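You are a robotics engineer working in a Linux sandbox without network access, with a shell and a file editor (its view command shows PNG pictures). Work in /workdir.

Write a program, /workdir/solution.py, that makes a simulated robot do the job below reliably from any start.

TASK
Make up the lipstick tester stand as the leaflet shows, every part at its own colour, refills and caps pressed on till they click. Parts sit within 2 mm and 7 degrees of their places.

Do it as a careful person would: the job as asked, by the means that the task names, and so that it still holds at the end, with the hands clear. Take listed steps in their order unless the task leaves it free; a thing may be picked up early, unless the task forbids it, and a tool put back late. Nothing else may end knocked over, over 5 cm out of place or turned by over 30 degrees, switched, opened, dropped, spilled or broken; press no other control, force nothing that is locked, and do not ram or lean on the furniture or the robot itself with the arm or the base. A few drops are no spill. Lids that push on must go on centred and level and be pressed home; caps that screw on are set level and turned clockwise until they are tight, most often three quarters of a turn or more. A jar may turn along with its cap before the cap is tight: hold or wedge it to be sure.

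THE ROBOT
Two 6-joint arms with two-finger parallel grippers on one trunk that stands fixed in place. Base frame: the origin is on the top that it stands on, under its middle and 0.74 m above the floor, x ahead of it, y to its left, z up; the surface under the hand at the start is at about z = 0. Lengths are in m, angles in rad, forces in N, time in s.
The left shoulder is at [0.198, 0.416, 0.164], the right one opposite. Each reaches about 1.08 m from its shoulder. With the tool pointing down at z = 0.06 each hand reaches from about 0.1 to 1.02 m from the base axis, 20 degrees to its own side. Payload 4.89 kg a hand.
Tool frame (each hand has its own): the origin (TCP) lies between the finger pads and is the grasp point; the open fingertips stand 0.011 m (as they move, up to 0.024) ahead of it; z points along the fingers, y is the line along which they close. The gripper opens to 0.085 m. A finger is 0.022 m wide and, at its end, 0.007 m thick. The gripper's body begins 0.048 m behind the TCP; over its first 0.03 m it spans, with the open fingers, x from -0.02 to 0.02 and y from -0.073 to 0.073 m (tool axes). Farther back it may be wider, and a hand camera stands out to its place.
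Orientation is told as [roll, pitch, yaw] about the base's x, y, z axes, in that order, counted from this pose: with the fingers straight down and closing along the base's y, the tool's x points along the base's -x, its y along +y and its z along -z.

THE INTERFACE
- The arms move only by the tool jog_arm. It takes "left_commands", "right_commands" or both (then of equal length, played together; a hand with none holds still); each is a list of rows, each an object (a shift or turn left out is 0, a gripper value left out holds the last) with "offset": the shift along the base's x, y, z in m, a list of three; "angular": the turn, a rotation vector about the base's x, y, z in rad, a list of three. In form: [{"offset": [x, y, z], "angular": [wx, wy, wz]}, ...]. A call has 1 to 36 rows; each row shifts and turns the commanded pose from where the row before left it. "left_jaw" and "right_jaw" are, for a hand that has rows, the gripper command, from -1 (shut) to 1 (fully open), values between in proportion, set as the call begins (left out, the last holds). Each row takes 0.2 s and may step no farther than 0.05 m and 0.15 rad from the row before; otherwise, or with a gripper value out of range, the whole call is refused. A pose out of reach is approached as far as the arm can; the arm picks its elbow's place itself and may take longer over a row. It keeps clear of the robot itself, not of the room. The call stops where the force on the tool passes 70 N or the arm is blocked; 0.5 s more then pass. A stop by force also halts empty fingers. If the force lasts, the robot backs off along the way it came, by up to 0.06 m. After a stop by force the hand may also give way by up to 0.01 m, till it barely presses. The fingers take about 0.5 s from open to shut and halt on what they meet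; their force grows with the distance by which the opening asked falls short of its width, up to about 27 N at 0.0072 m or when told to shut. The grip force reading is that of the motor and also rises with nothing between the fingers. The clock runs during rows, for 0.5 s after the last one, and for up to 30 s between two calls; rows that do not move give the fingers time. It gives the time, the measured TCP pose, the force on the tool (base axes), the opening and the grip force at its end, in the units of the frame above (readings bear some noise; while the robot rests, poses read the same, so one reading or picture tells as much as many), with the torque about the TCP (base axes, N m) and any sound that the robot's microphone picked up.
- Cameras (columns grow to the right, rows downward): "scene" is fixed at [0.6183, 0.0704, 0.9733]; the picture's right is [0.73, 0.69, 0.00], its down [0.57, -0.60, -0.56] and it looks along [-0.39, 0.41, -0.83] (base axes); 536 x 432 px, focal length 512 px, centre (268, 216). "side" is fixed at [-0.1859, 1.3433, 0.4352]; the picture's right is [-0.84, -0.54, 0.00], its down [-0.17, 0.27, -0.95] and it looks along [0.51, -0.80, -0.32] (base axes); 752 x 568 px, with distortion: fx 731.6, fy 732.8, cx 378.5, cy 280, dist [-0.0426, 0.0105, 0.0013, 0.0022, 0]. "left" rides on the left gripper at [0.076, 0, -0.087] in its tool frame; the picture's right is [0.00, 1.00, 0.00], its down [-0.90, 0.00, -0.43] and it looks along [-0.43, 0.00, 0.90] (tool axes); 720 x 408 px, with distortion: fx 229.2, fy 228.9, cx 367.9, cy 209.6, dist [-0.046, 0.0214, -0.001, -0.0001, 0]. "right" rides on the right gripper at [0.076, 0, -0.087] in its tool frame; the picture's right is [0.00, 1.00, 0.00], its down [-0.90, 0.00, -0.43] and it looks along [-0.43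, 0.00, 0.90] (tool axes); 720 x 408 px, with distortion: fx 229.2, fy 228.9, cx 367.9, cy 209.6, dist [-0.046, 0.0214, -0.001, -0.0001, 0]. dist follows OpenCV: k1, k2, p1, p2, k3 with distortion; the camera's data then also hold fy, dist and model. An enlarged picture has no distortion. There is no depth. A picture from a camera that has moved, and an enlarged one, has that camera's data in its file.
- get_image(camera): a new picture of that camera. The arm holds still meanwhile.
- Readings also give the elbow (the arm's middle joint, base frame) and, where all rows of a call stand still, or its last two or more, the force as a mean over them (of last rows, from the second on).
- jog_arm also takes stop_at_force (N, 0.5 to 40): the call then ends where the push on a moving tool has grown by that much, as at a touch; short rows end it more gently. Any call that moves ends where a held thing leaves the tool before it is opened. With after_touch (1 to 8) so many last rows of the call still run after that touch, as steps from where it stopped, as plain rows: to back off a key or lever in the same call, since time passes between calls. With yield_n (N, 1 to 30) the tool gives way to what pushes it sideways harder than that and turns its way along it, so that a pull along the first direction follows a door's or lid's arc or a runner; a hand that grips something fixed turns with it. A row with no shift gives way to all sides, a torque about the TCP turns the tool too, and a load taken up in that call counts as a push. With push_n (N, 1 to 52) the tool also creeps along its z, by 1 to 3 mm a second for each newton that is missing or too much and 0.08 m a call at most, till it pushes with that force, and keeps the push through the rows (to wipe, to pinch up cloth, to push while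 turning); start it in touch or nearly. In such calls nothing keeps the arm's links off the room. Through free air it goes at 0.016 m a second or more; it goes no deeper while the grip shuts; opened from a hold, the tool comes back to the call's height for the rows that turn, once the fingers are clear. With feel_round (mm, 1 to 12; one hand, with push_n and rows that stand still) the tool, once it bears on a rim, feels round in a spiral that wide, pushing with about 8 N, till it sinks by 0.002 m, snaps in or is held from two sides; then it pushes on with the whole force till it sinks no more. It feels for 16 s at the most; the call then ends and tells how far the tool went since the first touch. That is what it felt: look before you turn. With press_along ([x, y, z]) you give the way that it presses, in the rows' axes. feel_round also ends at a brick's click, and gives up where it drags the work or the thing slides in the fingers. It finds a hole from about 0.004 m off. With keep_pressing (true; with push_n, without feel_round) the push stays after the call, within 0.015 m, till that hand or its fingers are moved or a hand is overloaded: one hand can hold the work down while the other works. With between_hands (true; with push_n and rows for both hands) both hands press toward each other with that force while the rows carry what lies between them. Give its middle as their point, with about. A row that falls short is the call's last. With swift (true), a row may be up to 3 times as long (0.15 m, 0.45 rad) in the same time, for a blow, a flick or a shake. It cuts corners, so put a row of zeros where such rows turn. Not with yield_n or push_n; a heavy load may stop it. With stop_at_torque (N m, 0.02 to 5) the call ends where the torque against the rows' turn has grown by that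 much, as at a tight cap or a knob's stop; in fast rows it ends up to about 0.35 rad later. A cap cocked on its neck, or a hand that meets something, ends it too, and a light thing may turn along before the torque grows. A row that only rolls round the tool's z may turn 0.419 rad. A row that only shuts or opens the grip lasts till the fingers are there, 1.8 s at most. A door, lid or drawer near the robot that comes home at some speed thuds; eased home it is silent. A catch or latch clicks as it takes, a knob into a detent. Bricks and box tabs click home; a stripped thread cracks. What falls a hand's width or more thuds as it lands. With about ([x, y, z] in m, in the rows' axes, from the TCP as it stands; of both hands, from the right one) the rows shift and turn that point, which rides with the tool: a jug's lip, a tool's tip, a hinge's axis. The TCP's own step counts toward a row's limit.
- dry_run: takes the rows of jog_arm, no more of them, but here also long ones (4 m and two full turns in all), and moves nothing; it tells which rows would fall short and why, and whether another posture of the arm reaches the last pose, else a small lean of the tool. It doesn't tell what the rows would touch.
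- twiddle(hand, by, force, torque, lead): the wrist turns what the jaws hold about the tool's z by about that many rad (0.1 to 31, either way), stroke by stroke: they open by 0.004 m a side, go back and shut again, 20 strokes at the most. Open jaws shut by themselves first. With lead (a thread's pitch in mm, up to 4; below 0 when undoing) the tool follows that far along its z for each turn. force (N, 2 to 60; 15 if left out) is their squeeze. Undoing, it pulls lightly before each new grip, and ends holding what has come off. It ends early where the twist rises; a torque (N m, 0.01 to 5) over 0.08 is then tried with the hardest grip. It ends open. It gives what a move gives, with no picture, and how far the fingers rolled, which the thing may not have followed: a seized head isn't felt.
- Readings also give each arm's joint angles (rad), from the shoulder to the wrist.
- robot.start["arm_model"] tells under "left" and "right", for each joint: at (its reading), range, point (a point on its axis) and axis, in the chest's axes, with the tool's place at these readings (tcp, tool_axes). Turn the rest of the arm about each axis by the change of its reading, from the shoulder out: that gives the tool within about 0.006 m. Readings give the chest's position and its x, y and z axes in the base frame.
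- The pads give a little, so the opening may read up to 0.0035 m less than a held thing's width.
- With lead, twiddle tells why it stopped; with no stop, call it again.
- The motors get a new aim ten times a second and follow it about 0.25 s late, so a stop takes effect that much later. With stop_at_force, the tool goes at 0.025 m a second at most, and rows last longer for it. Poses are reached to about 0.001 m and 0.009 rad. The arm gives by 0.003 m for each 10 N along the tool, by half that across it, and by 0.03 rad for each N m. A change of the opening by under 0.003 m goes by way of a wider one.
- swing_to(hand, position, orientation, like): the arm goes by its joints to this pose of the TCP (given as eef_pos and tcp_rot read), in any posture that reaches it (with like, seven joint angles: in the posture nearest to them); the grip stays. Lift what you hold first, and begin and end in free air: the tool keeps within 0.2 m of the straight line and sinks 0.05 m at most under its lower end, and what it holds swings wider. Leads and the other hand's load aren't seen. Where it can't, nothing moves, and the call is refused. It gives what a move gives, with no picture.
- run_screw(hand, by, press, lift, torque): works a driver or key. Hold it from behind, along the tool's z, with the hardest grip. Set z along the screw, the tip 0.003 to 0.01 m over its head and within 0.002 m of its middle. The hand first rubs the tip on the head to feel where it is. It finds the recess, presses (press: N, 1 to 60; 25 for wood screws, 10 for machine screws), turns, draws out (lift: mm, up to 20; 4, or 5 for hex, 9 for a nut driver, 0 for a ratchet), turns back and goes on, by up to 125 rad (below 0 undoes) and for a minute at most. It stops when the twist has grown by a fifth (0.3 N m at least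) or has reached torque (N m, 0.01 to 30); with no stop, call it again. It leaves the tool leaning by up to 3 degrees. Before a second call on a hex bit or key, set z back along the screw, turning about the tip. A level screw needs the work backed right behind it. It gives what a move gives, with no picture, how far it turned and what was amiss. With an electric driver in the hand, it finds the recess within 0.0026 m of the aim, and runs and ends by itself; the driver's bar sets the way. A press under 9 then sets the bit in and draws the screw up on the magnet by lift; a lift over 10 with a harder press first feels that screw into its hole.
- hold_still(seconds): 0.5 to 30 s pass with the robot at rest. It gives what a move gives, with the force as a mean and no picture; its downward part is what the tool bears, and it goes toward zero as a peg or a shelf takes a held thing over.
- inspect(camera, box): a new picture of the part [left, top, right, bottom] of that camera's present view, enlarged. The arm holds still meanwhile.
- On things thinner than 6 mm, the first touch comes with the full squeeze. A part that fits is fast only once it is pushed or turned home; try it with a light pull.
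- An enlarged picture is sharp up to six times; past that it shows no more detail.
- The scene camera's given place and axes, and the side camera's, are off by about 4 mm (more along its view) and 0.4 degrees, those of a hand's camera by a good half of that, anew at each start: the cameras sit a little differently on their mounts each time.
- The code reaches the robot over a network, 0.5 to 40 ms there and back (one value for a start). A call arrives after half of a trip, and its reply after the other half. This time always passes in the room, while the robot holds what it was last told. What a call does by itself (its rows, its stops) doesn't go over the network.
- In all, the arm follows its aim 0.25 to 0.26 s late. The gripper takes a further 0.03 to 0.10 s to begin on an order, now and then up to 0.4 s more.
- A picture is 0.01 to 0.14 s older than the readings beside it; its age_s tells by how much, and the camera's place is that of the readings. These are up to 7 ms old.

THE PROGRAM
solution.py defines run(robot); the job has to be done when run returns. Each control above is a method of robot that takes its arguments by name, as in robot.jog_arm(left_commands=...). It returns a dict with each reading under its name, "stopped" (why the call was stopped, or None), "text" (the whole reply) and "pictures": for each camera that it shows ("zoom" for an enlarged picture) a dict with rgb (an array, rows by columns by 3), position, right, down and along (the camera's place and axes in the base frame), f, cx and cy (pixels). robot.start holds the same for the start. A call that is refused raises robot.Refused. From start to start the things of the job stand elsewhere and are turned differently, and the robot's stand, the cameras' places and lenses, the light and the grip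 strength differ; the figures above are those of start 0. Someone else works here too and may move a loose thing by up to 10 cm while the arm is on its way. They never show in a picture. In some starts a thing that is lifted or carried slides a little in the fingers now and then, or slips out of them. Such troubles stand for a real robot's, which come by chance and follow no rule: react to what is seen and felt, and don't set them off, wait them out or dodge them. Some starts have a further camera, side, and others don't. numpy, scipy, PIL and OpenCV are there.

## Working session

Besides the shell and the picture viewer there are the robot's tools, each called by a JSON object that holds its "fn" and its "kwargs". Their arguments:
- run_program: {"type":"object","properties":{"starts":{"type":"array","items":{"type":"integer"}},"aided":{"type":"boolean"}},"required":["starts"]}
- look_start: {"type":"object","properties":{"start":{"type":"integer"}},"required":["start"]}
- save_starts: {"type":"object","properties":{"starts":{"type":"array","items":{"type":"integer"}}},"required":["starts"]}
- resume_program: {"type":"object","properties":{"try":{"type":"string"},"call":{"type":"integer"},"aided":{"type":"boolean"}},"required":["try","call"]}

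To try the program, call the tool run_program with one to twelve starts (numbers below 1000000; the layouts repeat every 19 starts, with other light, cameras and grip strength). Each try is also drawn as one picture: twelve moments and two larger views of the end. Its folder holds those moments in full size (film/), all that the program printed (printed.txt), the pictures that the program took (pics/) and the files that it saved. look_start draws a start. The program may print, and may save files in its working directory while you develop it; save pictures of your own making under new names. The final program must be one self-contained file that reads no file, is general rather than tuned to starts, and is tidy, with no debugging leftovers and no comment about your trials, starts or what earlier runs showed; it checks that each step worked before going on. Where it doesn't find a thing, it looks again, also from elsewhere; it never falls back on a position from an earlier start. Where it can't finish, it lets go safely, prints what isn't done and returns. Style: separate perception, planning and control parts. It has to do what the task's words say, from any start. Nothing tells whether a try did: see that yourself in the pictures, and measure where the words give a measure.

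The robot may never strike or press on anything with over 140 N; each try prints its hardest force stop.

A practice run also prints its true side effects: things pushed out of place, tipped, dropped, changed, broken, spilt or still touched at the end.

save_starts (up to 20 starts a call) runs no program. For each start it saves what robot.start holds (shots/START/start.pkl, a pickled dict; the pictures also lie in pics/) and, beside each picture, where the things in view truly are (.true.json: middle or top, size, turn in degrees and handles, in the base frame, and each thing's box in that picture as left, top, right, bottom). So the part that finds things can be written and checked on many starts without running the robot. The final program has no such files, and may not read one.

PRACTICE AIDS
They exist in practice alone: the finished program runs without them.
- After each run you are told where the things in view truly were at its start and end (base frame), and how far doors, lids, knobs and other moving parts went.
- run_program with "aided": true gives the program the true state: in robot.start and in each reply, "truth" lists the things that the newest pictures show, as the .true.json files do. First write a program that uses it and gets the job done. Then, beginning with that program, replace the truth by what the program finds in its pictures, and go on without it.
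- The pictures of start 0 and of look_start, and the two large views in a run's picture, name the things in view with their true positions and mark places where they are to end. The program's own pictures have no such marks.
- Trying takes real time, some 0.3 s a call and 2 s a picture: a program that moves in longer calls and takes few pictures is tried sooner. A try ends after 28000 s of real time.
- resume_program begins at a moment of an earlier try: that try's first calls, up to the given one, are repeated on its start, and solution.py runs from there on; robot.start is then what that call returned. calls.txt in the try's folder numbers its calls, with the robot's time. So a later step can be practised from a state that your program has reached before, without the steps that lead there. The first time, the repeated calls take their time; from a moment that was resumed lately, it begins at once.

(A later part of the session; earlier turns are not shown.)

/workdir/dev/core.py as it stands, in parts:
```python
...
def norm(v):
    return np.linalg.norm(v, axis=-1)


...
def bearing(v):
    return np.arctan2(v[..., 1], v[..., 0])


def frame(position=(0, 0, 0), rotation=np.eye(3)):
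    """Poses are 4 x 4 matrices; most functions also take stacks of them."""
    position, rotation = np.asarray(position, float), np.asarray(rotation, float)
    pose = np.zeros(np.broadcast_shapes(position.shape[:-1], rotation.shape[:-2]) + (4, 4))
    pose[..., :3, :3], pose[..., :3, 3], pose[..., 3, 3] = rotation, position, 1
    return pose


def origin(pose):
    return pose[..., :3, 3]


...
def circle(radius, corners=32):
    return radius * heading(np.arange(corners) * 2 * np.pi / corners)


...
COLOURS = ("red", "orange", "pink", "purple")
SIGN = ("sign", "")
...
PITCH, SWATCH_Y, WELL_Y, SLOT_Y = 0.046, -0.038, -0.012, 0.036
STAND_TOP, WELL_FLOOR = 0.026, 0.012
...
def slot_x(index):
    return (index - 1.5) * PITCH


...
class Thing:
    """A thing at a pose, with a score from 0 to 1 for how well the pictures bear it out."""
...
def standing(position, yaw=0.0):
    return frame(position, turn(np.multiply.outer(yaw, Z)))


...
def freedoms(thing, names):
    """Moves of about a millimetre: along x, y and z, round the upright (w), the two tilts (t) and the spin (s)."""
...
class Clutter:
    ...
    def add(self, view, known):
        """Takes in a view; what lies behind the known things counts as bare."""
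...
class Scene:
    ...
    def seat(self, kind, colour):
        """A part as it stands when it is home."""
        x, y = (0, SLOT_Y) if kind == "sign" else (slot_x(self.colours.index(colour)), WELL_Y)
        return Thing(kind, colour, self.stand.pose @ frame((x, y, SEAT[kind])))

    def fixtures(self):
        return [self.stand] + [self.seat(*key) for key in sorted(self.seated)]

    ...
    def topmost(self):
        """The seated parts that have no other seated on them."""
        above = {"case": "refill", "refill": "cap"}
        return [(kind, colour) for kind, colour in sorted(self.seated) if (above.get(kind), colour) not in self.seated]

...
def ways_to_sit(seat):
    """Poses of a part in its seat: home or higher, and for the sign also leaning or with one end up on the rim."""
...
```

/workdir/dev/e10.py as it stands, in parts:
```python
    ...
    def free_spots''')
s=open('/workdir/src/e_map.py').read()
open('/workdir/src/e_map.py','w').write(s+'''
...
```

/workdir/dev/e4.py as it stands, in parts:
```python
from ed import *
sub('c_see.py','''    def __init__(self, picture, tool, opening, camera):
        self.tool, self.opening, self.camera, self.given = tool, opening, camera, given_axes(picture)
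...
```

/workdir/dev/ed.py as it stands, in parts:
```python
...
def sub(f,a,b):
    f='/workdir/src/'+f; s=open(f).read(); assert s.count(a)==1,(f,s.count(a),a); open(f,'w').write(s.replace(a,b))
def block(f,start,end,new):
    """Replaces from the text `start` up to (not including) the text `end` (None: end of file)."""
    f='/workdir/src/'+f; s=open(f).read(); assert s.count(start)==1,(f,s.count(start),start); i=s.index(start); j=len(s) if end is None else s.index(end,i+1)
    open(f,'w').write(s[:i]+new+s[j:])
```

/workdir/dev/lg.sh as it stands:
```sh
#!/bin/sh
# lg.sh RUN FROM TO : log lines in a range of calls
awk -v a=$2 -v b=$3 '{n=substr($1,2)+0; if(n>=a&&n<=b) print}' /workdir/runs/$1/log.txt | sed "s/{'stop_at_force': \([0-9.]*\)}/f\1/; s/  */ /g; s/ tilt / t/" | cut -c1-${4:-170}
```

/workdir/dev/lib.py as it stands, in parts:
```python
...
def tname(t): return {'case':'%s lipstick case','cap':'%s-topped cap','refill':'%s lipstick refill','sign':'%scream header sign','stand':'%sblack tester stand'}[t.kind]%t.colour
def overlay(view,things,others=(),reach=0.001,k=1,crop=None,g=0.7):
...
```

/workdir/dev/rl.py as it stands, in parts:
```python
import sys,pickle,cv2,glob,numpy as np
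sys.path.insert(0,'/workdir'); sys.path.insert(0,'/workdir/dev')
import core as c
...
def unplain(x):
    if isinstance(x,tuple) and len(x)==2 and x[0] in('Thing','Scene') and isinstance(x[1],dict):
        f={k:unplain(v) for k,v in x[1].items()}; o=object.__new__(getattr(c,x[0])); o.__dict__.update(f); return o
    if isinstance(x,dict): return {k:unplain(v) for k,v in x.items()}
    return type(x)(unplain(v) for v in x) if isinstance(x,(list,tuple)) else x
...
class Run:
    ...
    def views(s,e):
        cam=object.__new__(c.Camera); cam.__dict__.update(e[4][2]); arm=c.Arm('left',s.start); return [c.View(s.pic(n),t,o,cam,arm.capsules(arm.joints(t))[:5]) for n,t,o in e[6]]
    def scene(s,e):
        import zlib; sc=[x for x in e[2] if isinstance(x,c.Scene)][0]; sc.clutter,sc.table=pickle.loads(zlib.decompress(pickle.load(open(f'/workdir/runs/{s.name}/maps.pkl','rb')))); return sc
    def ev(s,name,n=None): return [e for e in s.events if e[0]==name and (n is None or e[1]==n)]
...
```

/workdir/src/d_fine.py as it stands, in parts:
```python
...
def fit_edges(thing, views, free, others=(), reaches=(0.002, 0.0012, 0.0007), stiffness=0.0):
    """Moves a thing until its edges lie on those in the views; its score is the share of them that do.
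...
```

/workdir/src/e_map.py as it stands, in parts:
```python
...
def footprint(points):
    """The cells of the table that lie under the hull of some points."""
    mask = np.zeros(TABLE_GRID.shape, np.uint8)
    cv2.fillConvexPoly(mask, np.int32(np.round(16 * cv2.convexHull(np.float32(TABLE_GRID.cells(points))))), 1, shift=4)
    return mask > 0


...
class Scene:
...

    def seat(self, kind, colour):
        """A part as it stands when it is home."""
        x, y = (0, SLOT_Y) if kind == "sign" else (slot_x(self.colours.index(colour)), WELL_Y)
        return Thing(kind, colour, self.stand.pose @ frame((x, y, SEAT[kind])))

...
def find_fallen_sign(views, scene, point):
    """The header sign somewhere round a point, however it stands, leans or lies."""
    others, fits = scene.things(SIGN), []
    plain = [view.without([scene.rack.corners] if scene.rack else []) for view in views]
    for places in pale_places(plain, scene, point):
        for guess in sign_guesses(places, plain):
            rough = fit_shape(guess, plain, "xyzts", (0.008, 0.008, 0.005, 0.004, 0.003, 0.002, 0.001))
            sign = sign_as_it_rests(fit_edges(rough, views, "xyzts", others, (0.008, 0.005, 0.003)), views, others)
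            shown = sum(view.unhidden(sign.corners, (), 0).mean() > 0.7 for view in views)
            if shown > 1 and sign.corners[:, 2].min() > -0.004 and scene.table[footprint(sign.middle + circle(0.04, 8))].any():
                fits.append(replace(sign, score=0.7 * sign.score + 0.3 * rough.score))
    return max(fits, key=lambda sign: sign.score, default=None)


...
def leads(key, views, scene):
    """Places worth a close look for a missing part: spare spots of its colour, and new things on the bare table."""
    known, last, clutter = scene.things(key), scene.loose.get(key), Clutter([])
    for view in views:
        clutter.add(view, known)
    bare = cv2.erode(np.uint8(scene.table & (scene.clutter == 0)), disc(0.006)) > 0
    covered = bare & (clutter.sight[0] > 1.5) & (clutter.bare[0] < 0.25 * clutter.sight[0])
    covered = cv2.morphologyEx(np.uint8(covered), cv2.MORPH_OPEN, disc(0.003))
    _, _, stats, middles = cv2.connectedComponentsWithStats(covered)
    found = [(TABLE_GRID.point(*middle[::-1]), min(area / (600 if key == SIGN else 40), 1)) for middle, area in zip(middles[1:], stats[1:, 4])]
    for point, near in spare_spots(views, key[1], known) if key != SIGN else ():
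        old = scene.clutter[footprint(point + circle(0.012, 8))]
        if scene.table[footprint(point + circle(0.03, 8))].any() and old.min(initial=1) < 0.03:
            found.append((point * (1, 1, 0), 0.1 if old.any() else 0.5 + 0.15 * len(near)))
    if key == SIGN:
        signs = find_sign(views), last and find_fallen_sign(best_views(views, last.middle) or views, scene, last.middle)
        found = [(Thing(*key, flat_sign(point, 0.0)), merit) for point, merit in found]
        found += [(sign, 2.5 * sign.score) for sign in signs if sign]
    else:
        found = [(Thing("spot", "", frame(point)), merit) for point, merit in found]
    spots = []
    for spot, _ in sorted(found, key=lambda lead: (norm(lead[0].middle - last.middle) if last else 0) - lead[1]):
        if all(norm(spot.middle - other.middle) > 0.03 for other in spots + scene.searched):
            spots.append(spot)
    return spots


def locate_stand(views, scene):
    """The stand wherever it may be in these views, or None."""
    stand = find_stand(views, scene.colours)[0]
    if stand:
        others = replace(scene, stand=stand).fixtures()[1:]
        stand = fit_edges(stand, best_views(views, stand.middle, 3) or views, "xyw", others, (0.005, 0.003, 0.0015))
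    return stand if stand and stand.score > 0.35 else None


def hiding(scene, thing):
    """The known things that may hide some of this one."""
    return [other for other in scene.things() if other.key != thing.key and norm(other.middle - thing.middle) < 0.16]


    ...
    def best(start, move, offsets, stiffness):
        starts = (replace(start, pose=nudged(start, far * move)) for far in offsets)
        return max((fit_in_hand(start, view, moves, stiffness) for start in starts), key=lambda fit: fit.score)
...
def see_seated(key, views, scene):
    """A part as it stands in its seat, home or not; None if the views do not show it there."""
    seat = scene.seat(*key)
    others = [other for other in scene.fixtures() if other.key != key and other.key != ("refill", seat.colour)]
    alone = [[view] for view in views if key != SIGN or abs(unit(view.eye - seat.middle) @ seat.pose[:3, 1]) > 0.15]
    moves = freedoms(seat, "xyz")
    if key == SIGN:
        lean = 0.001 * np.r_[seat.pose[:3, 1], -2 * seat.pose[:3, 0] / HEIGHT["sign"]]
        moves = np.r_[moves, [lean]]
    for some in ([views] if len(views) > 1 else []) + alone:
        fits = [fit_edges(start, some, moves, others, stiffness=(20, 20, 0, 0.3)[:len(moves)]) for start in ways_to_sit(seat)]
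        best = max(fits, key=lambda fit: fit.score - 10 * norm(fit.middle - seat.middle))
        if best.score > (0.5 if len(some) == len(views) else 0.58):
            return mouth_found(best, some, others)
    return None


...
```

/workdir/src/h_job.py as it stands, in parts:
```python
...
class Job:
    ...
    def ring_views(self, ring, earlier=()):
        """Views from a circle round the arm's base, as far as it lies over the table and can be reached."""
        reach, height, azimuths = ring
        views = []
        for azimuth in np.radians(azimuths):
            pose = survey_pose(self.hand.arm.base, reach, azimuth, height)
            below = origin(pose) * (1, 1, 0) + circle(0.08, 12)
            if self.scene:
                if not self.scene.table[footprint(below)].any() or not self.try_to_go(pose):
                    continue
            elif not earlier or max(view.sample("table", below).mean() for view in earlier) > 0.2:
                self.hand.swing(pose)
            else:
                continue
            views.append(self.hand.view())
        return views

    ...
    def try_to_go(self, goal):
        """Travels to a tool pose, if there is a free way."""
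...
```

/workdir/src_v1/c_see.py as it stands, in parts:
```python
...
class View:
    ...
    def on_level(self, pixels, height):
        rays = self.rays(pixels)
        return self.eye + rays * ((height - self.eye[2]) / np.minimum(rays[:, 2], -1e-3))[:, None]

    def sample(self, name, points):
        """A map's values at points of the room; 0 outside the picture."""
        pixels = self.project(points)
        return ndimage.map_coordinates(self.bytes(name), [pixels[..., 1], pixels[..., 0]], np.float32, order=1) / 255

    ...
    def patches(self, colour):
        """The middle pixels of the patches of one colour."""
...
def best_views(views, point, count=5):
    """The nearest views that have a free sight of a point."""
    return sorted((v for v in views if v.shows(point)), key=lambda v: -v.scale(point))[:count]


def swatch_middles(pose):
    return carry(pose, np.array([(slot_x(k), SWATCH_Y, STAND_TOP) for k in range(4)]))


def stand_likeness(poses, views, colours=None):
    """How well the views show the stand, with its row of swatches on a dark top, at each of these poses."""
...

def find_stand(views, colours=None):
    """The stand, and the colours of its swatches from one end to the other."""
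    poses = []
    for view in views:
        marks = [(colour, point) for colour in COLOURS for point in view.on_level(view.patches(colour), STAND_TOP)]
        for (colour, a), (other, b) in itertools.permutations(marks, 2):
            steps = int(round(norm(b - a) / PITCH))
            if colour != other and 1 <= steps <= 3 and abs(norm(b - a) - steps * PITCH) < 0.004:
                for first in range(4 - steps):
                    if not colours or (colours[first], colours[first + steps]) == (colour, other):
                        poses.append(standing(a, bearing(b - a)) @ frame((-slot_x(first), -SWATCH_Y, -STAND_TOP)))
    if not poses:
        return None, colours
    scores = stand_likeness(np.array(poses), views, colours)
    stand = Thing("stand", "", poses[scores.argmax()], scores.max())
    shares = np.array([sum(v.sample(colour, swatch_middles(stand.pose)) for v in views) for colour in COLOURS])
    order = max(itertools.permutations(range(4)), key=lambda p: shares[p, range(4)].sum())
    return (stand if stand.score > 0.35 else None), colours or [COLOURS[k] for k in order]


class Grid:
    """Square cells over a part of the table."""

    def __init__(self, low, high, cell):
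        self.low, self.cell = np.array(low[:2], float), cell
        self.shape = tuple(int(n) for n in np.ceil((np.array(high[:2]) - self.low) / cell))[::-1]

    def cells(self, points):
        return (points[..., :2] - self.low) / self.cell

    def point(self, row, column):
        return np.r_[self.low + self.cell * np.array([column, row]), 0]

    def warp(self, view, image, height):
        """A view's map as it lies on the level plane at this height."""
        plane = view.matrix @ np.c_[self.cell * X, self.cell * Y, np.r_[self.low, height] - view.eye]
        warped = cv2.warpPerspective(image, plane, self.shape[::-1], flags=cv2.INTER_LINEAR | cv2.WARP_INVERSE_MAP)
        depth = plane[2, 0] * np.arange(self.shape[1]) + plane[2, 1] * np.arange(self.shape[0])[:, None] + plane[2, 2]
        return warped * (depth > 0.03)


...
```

View /workdir/v/a.png

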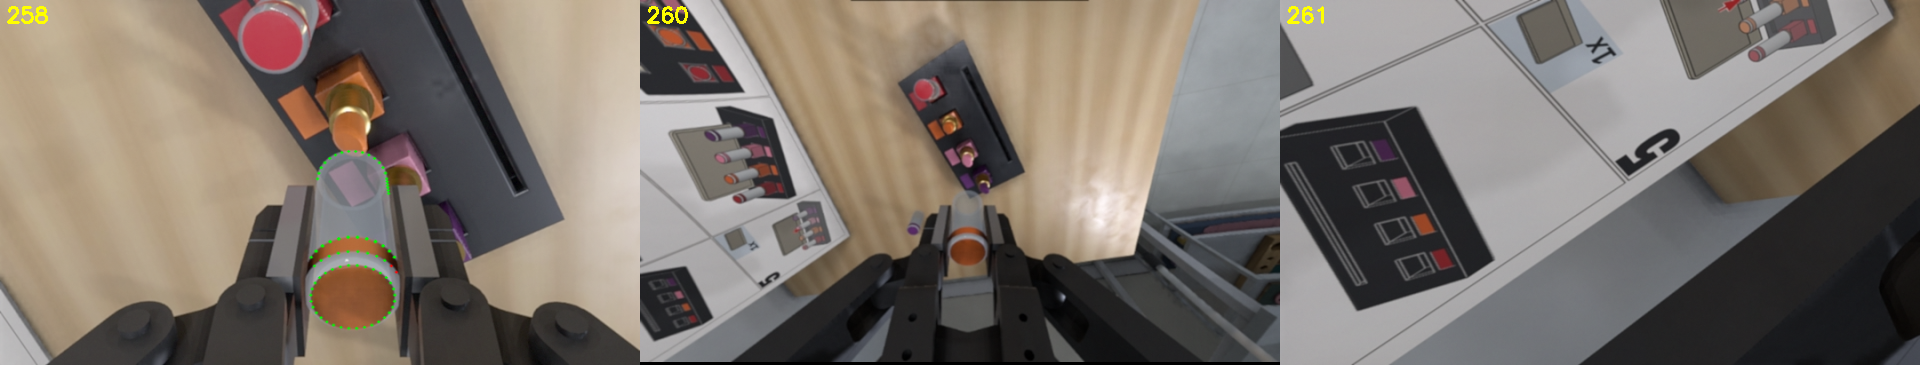

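```bash
cd /workdir; sed -n 1,118p src/d_fine.py; cat > dev/q5.py <<'E'
from rl import *
R=Run(sys.argv[1]); n=int(sys.argv[2]); E=R.ev('see_seated',n); e=E[0]; V=R.views(e); sc=R.scene(e)
T=[sc.seat(*k) for k in sc.topmost()]
ims=[overlay(v,T,[x for x in sc.fixtures() if x.kind!='refill' and x.key not in sc.topmost()]+T,k=1,crop=(600,400)) for v in V]
cv2.imwrite('/workdir/v/a.png',np.hstack(ims))
for t in T:
    others=[o for o in sc.fixtures() if o.key!=t.key and o.key!=('refill',t.colour)]
    print(t.name,[round(c.fit_edges(t,vs,c.freedoms(t,'xyz'),others,stiffness=(20,20,0)).score,2) for vs in [V]+[[v] for v in V]])
E
cd dev; OMP_NUM_THREADS=1 python3 q5.py 034_start190 385
```

```text
# The least contrast of a case's bore, and the pixels per metre from which a view counts as close.
FAINTEST_BORE, CLOSE_SCALE = 0.19, 1500


class Edges:
    """Points on the visible edges of a thing in one view, each with the place where the picture has that edge."""

    def __init__(self, thing, view, reach, others=()):
        self.view = view
        eye = carry(np.linalg.inv(thing.pose), view.eye[None])[0]
        points, ways, inward, paints = [], [], [], []
        for solid in thing.outlines:
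            for start, end, into in solid.edges(eye):
                fewest = 12 if thing.kind == "sign" and start[1] != end[1] else 1
                count = int(np.clip(norm(end - start) / 0.0015, fewest, 24))
                for share in (np.arange(count) + 1) / (count + 1):
                    points.append(start + share * (end - start))
                    ways.append(unit(end - start))
                    inward.append(into)
                    paints.append((solid.side or solid.ends).replace("colour", thing.colour))
        points, ways, inward, paints = map(np.array, (points, ways, inward, paints))
        places = carry(thing.pose, points)
        pixels = view.project(places)
        keep = view.unhidden(places, others, 0.001) & (places[:, 2] > -0.003)
        for solid in SHAPES[thing.kind] if thing.kind == "refill" else ():
            keep &= ~solid.hides(eye, points, -0.0002)
        if thing.kind == "refill":
            keep &= points[:, 2] < 0.054
        self.points, self.paints, pixels, places = points[keep], paints[keep], pixels[keep], places[keep]
        self.ways = ways[keep]
        way, into = (view.project(places + 1e-4 * v[keep] @ axes(thing.pose).T) - pixels for v in (ways, inward))
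        self.normals = unit(way)[:, ::-1] * (1, -1)
        self.normals *= np.where(dot(self.normals, into) > 0, -1, 1)[:, None]
        self.scale = view.scale(thing.middle)
        self.search(pixels, unit(way), norm(into) > 0, max(reach * self.scale, 1.5))

    def search(self, pixels, ways, sided, reach):
        """Looks along each normal for the strongest step that has the right paint on its inner side."""
        steps = np.arange(-np.ceil(reach) - 3, np.ceil(reach) + 3.1, 0.5)
        line = pixels[:, None] + steps[:, None] * self.normals[:, None]

        def along_normals(image):
            if not len(line):
                return line[..., 0]
            return np.mean([cv2.remap(image, np.float32(line + side * ways[:, None]), None, cv2.INTER_LINEAR,
                                      borderMode=cv2.BORDER_REPLICATE) for side in (-1.5, 0, 1.5)], 0)
        slope = ndimage.gaussian_filter1d(np.atleast_3d(along_normals(self.view.balanced())), 1.5, axis=1, order=1)
        strength = 2 * norm(slope)
        liking = np.ones_like(strength)
        for paint in set(self.paints[sided]) & {*COLOURS, "any", "pale"}:
            rows = sided & (self.paints == paint)
            cover = along_normals(self.view[paint])[rows]
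            liking[rows, 5:-5] = 0.1 + np.clip(cover[:, :-10] - cover[:, 10:], 0, 1)
        peaks = (strength >= np.roll(strength, 1, 1)) & (strength >= np.roll(strength, -1, 1)) & (abs(steps) <= reach)
        merit = peaks * np.sqrt(strength) * liking * np.exp(-(steps / reach) ** 2)
        rows, best = np.arange(len(pixels)), np.clip(merit.argmax(1), 1, len(steps) - 2)
        before, here, after = (strength[rows, best + k] for k in (-1, 0, 1))
        offsets = steps[best] + 0.25 * np.clip((after - before) / np.maximum(2 * here - before - after, 1e-6), -1, 1)
        self.targets = pixels + offsets[:, None] * self.normals
        self.trust = np.where(np.isin(self.paints, ("gold", "clear")), 0.4, 1.0)
        self.weights = self.trust * ramp(here, 0.008, 0.03) * np.minimum(liking[rows, best] + 0.1, 1)
        self.weights *= merit[rows, best] > 0

    def errors(self, pose):
        """Distances from the thing's edges at this pose to those found, in units of their likely error."""
        misses = self.view.project(carry(pose, self.points)) - self.targets
        return dot(misses, self.normals) / (0.3 + 0.00012 * self.scale)


def solve(errors, weights, count, priors):
    """Robust least squares for a few unknowns near zero, each held loosely by its prior spread."""
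    x = np.zeros(count)
    base = errors(x)
    slope = np.array([errors(0.1 * step) - base for step in np.eye(count)]) / 0.1
    for softness in (6, 4, 2.5, 1.5, 1.5, 1.5):
        w = weights / (1 + ((base + x @ slope) / softness) ** 2)
        x = -np.linalg.solve((slope * w) @ slope.T + np.diag(np.broadcast_to(priors, count) ** -2.0), (slope * w) @ base)
    return x


def fit_edges(thing, views, free, others=(), reaches=(0.002, 0.0012, 0.0007), stiffness=0.0):
    """Moves a thing until its edges lie on those in the views; its score is the share of them that do.

    A stiffness, one for each freedom, holds it near to where it began.
    """
    moved = 0.0
    for reach in reaches:
        found = [Edges(thing, view, reach, others) for view in views]
        moves = freedoms(thing, free) if isinstance(free, str) else free

        def errors(x):
            return np.concatenate([edges.errors(nudged(thing, x @ moves)) for edges in found] + [0.1 * (moved + x)])
        weights = np.concatenate([edges.weights for edges in found])
        step = solve(errors, np.r_[weights, 100 * np.broadcast_to(stiffness, len(moves))], len(moves), 2.0)
        score = (weights * (abs(errors(step)[:len(weights)]) < 2)).sum() / (sum(edges.trust.sum() for edges in found) + 3)
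        thing, moved = replace(thing, pose=nudged(thing, step @ moves), score=float(score)), moved + step
    return thing


def calibrate(camera, stand, views, others=()):
    """Finds the camera's true seat on the hand from views of the stand at rest; gives the stand's pose too."""
    for reach in (0.005, 0.003, 0.002, 0.001, 0.001):
        found = [Edges(stand, view, reach, others) for view in views]
        moves, offset, twist = freedoms(stand, "xyw"), camera.offset, camera.twist

        def errors(x):
            camera.offset, camera.twist = offset + 0.001 * x[3:6], twist + 0.002 * x[6:]
            pose = nudged(stand, x[:3] @ moves)
            seat = np.r_[(camera.offset - camera.told) / 0.002, camera.twist / 0.004]
            return np.concatenate([edges.errors(pose) for edges in found] + [seat])
        step = solve(errors, np.concatenate([edges.weights for edges in found] + [np.full(6, 8.0)]), 9, 10.0)
        errors(step)
        stand = replace(stand, pose=nudged(stand, step[:3] @ moves))
    return stand


orange cap [0.52, 0.51, 0.73, 0.43]
pink cap [0.48, 0.44, 0.26, 0.57]
purple cap [0.55, 0.47, 0.0, 0.61]
red cap [0.68, 0.57, 0.73, 0.59]
sign [0.87, 0.96, 0.96, 0.96]
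```

View /workdir/v/a.png

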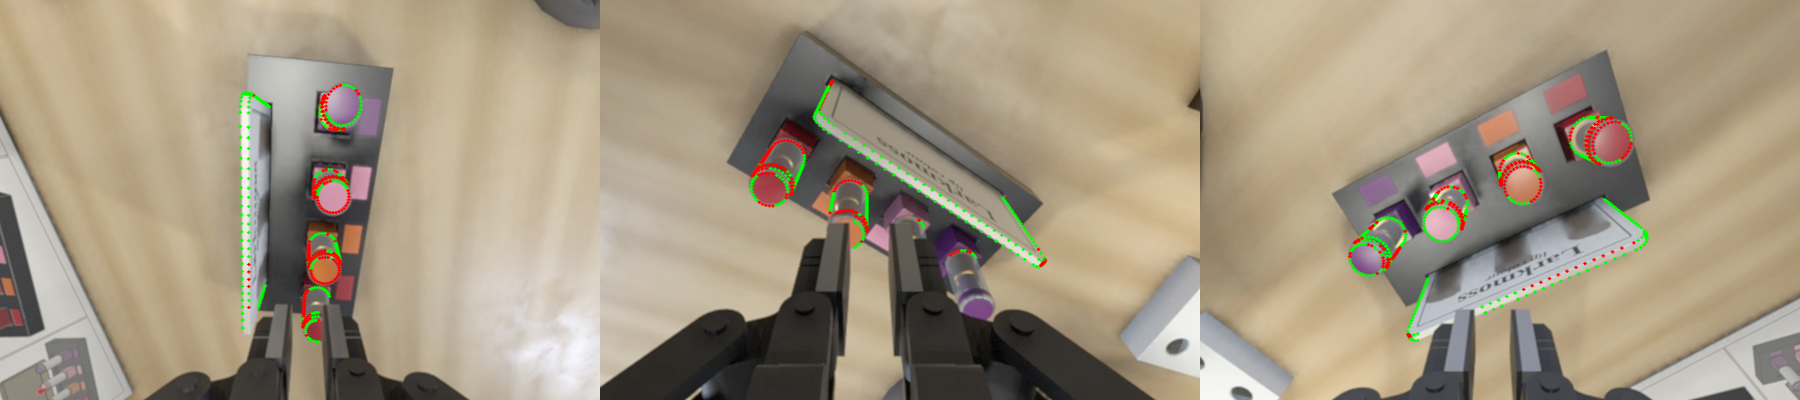

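```bash
cd /workdir; cat > dev/q6.py <<'E'
from rl import *
import os
from multiprocessing import Pool
def work(name):
    R=Run(name); out=[]; seen=set()
    for e in R.ev('see_seated'):
        if len(e[6])<3 or e[1] in seen: continue
        seen.add(e[1]); sc=[x for x in e[2] if isinstance(x,c.Scene)][0]; V=None
        for kind,below in (('cap','refill'),('refill','case'),('case',None)):
          for col in c.COLOURS:
            if below and (below,col) not in sc.seated: continue
            if kind!='cap' and ({'case':'refill','refill':'cap'}[kind],col) in sc.seated: continue
            t=sc.seat(kind,col); T=e[5].get(tname(t))
            there=bool(T) and np.linalg.norm(t.middle-T['centre'])<0.004
            if there!=((kind,col) in sc.seated): continue
            V=V or R.views(e)
            others=[o for o in sc.fixtures() if o.key!=t.key and o.key!=('refill',t.colour)]
            fits=[c.fit_edges(s,V,c.freedoms(t,'xyz'),others,stiffness=(20,20,0)) for s in c.ways_to_sit(t)]
            b=max(fits,key=lambda f:f.score-10*np.linalg.norm(f.middle-t.middle))
            out.append((name,e[1],kind,col,there,b.score,1e3*(b.middle-t.middle)[2]))
    return out
if __name__=='__main__':
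    names=[os.path.basename(d) for d in sorted(glob.glob('/workdir/runs/03[234]_*'))]
    O=sum(Pool(2).map(work,names),[]); pickle.dump(O,open('/tmp/q6.pkl','wb'))
    for kind in ('case','refill','cap'):
        for there in (True,False):
            s=np.array([o[5] for o in O if o[2]==kind and o[4]==there])
            if len(s): print(kind,there,len(s),np.percentile(s,(0,1,5,25,50,75,95,99,100)).round(2))
E
cd dev; OMP_NUM_THREADS=1 timeout 560 python3 q6.py
```

```text
case True 153 [0.49 0.6  0.66 0.74 0.81 0.86 0.91 0.92 0.94]
case False 18 [0.05 0.05 0.05 0.08 0.12 0.15 0.23 0.27 0.28]
refill True 156 [0.42 0.44 0.58 0.72 0.76 0.8  0.84 0.87 0.88]
refill False 151 [0.16 0.16 0.19 0.22 0.24 0.26 0.3  0.33 0.36]
cap True 426 [0.35 0.5  0.57 0.64 0.69 0.73 0.79 0.81 0.84]
cap False 149 [0.1  0.11 0.12 0.16 0.18 0.2  0.24 0.27 0.29]
```

```bash
cd /workdir; cat > /tmp/e2.py <<'E'
import sys; sys.path.insert(0,'/workdir/dev')
from ed import sub, block
block('c_see.py','def find_stand(views, colours=None):','class Grid:','''def stand_guesses(views, colours=None):
    """Poses of the stand at which two patches of colour in one view would be its swatches."""
    for view in views:
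        marks = [(colour, point) for colour in COLOURS for point in view.on_level(view.patches(colour), STAND_TOP)]
        for (colour, a), (other, b) in itertools.permutations(marks, 2):
            steps = int(round(norm(b - a) / PITCH))
            if colour != other and 1 <= steps <= 3 and abs(norm(b - a) - steps * PITCH) < 0.004:
                for first in range(4 - steps):
                    if not colours or (colours[first], colours[first + steps]) == (colour, other):
                        yield standing(a, bearing(b - a)) @ frame((-slot_x(first), -SWATCH_Y, -STAND_TOP))


def find_stand(views):
    """The stand, and the colours of its swatches from one end to the other."""
    poses = np.array(list(stand_guesses(views)))
    if not len(poses):
        return None, None
    scores = stand_likeness(poses, views)
    stand = Thing("stand", "", poses[scores.argmax()], scores.max())
    shares = np.array([sum(v.sample(colour, swatch_middles(stand.pose)) for v in views) for colour in COLOURS])
    order = max(itertools.permutations(range(4)), key=lambda p: shares[p, range(4)].sum())
    return (stand if stand.score > 0.35 else None), [COLOURS[k] for k in order]


''')
block('e_map.py','def locate_stand(views, scene):','def hiding(','''def locate_stand(views, scene):
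    """The stand in these views, or None. It is on the table near its last place, unlike its pictures in the leaflet."""
    poses = np.array([scene.stand.pose] + [pose for pose in stand_guesses(views, scene.colours)
                                           if norm(origin(pose - scene.stand.pose)) < 0.25 and scene.on_table(origin(pose), 0.02)])
    scores = stand_likeness(poses, views, scene.colours)
    stand = Thing("stand", "", poses[scores.argmax()])
    others = replace(scene, stand=stand).fixtures()[1:]
    stand = fit_edges(stand, best_views(views, stand.middle, 3) or views, "xyw", others, (0.005, 0.003, 0.0015))
    return stand if min(stand.score, scores.max()) > 0.35 else None


''')
sub('e_map.py','''    def seat(self, kind, colour):
''','''    def on_table(self, point, margin):
        """Whether some table is known to lie this near to a point."""
        return self.table[footprint(point + circle(margin, 12))].any()

    def seat(self, kind, colour):
''')
sub('e_map.py','scene.table[footprint(sign.middle + circle(0.04, 8))].any()','scene.on_table(sign.middle, 0.04)')
sub('e_map.py','scene.table[footprint(point + circle(0.03, 8))].any()','scene.on_table(point, 0.03)')
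sub('h_job.py','''            below = origin(pose) * (1, 1, 0) + circle(0.08, 12)
            if self.scene:
                if not self.scene.table[footprint(below)].any() or not self.try_to_go(pose):''','''            below = origin(pose) * (1, 1, 0) + circle(0.08, 12)
            if self.scene:
                if not self.scene.on_table(origin(pose), 0.08) or not self.try_to_go(pose):''')
sub('e_map.py','''        if best.score > (0.5 if len(some) == len(views) else 0.58):''','''        if best.score > (0.58 if len(some) < len(views) else 0.5 if key == SIGN else 0.42):''')
E
python3 /tmp/e2.py; sh build.sh rec; cat > dev/q7.py <<'E'
from rl import *
import os
for d in sorted(glob.glob('/workdir/runs/03[1234]_*')):
    R=Run(os.path.basename(d))
    for e in R.ev('locate_stand'):
        if len(e[6])>4: continue
        sc=R.scene(e); V=R.views(e); r=c.locate_stand(V,sc); T=e[5]['black tester stand']
        f=lambda r:'None' if r is None else '%.2f/%.1f'%(r.score,1e3*np.linalg.norm(r.middle-T['centre']))
        if r is None or e[3] is None or abs(r.score-e[3].score)>0.05 or np.linalg.norm(r.middle-T['centre'])>0.0015: print(d[-3:],e[1],len(V),f(e[3]),'->',f(r),end=' | ')
E
cd dev; OMP_NUM_THREADS=1 timeout 560 python3 q7.py
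```

```text
Traceback (most recent call last):
  File "/workdir/dev/q7.py", line 7, in <module>
    sc=R.scene(e); V=R.views(e); r=c.locate_stand(V,sc); T=e[5]['black tester stand']
                                   ~~~~~~~~~~~~~~^^^^^^
  File "/workdir/dev/core.py", line 1391, in locate_stand
    others = replace(scene, stand=stand).fixtures()[1:]
             ~~~~~~~^^^^^^^^^^^^^^^^^^^^
AttributeError: 'Scene' object has no attribute 'carving'
```

```bash
cd /workdir; sed -i "s/o.__dict__.update(f); return o/o.__dict__.update(f); x[0]=='Scene' and o.__dict__.setdefault('carving',None); return o/" dev/rl.py; cd dev; OMP_NUM_THREADS=1 timeout 560 python3 q7.py
```

```text
160 196 4 None -> None | 162 125 4 None -> None | 171 249 4 None -> 0.71/1.1 | 171 273 4 0.67/1.6 -> 0.67/1.6 | 172 301 1 None -> None | 177 291 1 None -> 0.86/0.8 | 182 260 1 0.54/754.0 -> 0.89/0.5 | 189 174 4 None -> None | 190 283 1 None -> 0.85/1.5 | 
```

```bash
cd /workdir; sh dev/lg.sh 034_start189 150 222 170 | grep -v "see_stand" | sed "s/\['head pan, tilt'\]//"; python3 - <<'E'
import sys; sys.path.insert(0,'/workdir/dev')
from rl import *
R=Run('034_start189')
for n in (162,163,164):
    nm,k,r=R.calls[n-1]; print(n,nm,len(k.get('left_commands',[])),r['stopped'],r['left_eef_pos'],r['left_force'],r['left_gripper_width'],r.get('heard'),[ (a,r[a]) for a in r if 'reach' in a])
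E
```

```text
#150 247s jog f5 (193.8 565.2 76.8) F (-0.1 0.6 1.4) w16.1 snap STOP 27 touch 
#150 247s release 
#154 251s see_seated 1 red refill s0.76 d(-0.2 0.4 0.6) a(0.0 0.0 0.0) err (0.7 0.2 1.1) t0/0
#154 251s bring_home [('refill', 'orange')]
#154 251s transfer c7.9 lean 60 doubt 1.0 direct True
#157 258s see_loose orange refill s0.91 d(0.5 -0.2 0.0) a(0.0 -0.0 -1.0) err (0.3 0.2 0.4) t97/97
#159 262s jog f4 (36.2 572.3 33.6) F (-0.6 -0.7 -0.3) w34.3 
#160 263s jog f4 (36.1 568.8 28.2) F (0.0 0.1 -0.8) w34.3 
#162 264s see_gripped orange refill s0.89 d(0.4 -0.1 0.1) a(0.0 0.0 0.0) err (-0.1 -0.1 0.5) t97/97
#163 266s TROUBLE the part is not in the fingers
#163 266s bring_home [('refill', 'orange')]
#163 266s search [('refill', 'orange')]
#164 267s jog {} (36.2 568.7 41.5) F (-0.2 -0.9 -0.1) w0.0 STOP 2 the held thing left the tool 
#164 267s TROUBLE the arm did not get where it was sent
#164 267s bring_home [('refill', 'orange')]
#164 267s search [('refill', 'orange')]
#174 296s locate_stand None
#174 296s find_parts red cap 0.75 err (1.1 0.5 0.0) t0/0; orange refill 0.68 err (0.9 0.2 0.4) tilt 97/96; orange cap 0.29 err (-366.6 -294.1 0.0) tilt 180/0
#174 296s transfer c7.3 lean 52 doubt 1.2 direct True
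#178 310s see_loose orange refill s0.83 d(-0.0 -0.8 0.0) a(-0.0 0.0 -0.0) err (0.9 -0.5 0.4) t97/96
#180 313s jog f4 (29.4 576.6 33.0) F (0.9 0.2 0.2) w33.8 
#181 315s jog f4 (29.9 570.4 27.3) F (-0.3 0.4 -0.6) w33.8 
#183 316s see_gripped orange refill s0.81 d(0.4 -0.5 -0.0) a(0.0 0.0 0.0) err (1.1 -1.1 0.4) t97/97
#184 317s line_up 
#187 327s see_held orange refill s0.85 d(-0.7 -0.4 -0.1) a(-2.1 2.9 -0.0) err (-0.0 0.1 -1.7) t3/4
#187 327s find_stand_again 
#189 331s locate_stand stand s0.97 d(0.3 0.3 0.0) a(0.0 0.0 0.1) err (0.5 -0.5 0.0) t0/0
#192 335s see_held orange refill s0.87 d(-0.5 0.0 1.7) a(0.5 3.1 0.0) err (0.5 0.5 0.6) t3/3
#194 340s jog f4 (257.1 566.7 104.7) F (0.2 -0.6 1.2) w15.7 
#195 340s see_held orange refill s0.86 d(0.0 -0.0 0.0) a(0.0 0.0 0.0) err (0.1 0.2 1.2) t0/0
#196 341s jog f4 (256.6 565.6 99.3) F (0.5 -1.0 0.3) w15.7 
#196 341s press_home 
#197 346s jog f5 (256.6 565.5 78.5) F (0.8 0.2 1.2) w15.7 snap STOP 25 touch 
#197 346s release 
#201 350s see_seated 1 orange refill s0.85 d(-0.2 -0.4 0.4) a(0.0 0.0 0.0) err (0.5 -0.0 0.9) t0/0
#201 350s bring_home [('refill', 'pink')]
#201 350s transfer c1.0 lean 10 doubt 0.0 direct True
#204 355s see_loose pink refill s0.70 d(3.3 -1.1 0.3) a(-1.6 -3.8 -0.1) err (1.4 0.5 1.3) t9/0
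#206 358s jog f4 (305.5 359.7 66.1) F (0.7 0.7 0.3) w34.4 
#207 359s jog f4 (305.7 360.2 59.3) F (0.2 -0.4 0.6) w34.4 
#209 360s see_gripped pink refill s0.73 d(0.5 0.0 0.0) a(0.0 0.0 0.0) err (1.7 -0.6 0.3) t9/6
#210 363s line_up 
#212 366s see_held pink refill s0.73 d(0.1 -0.0 -0.0) a(-0.0 -0.1 0.0) err (1.8 -0.5 -0.3) t0/7
#214 370s jog f4 (285.8 573.6 104.3) F (-0.2 0.4 0.6) w15.5 
#215 370s see_held pink refill s0.66 d(-0.0 -0.1 -0.0) a(-0.0 -0.0 0.0) err (1.8 -0.2 0.0) t0/8
#216 371s jog f4 (286.6 571.7 100.4) F (0.5 0.0 0.3) w15.5 
#216 371s press_home 
#217 373s jog f5 (286.2 572.6 96.6) F (-0.1 -0.8 1.7) w15.5 STOP 8 touch 
#217 373s feel_round 
#218 382s jog {'push_n': 8, 'feel_round': 5, 'press_along': [0, 0, -1]} (290.0 570.3 80.8) F (1.1 0.2 0.8) w15.5 STOP 3 it sank and bears again, or is held from two sides
#219 384s jog f5 (290.2 570.8 78.3) F (1.3 -0.3 0.7) w15.5 snap STOP 7 touch 
#219 384s release Traceback (most recent call last):
  File "<stdin>", line 5, in <module>
KeyError: 'left_eef_pos'
```

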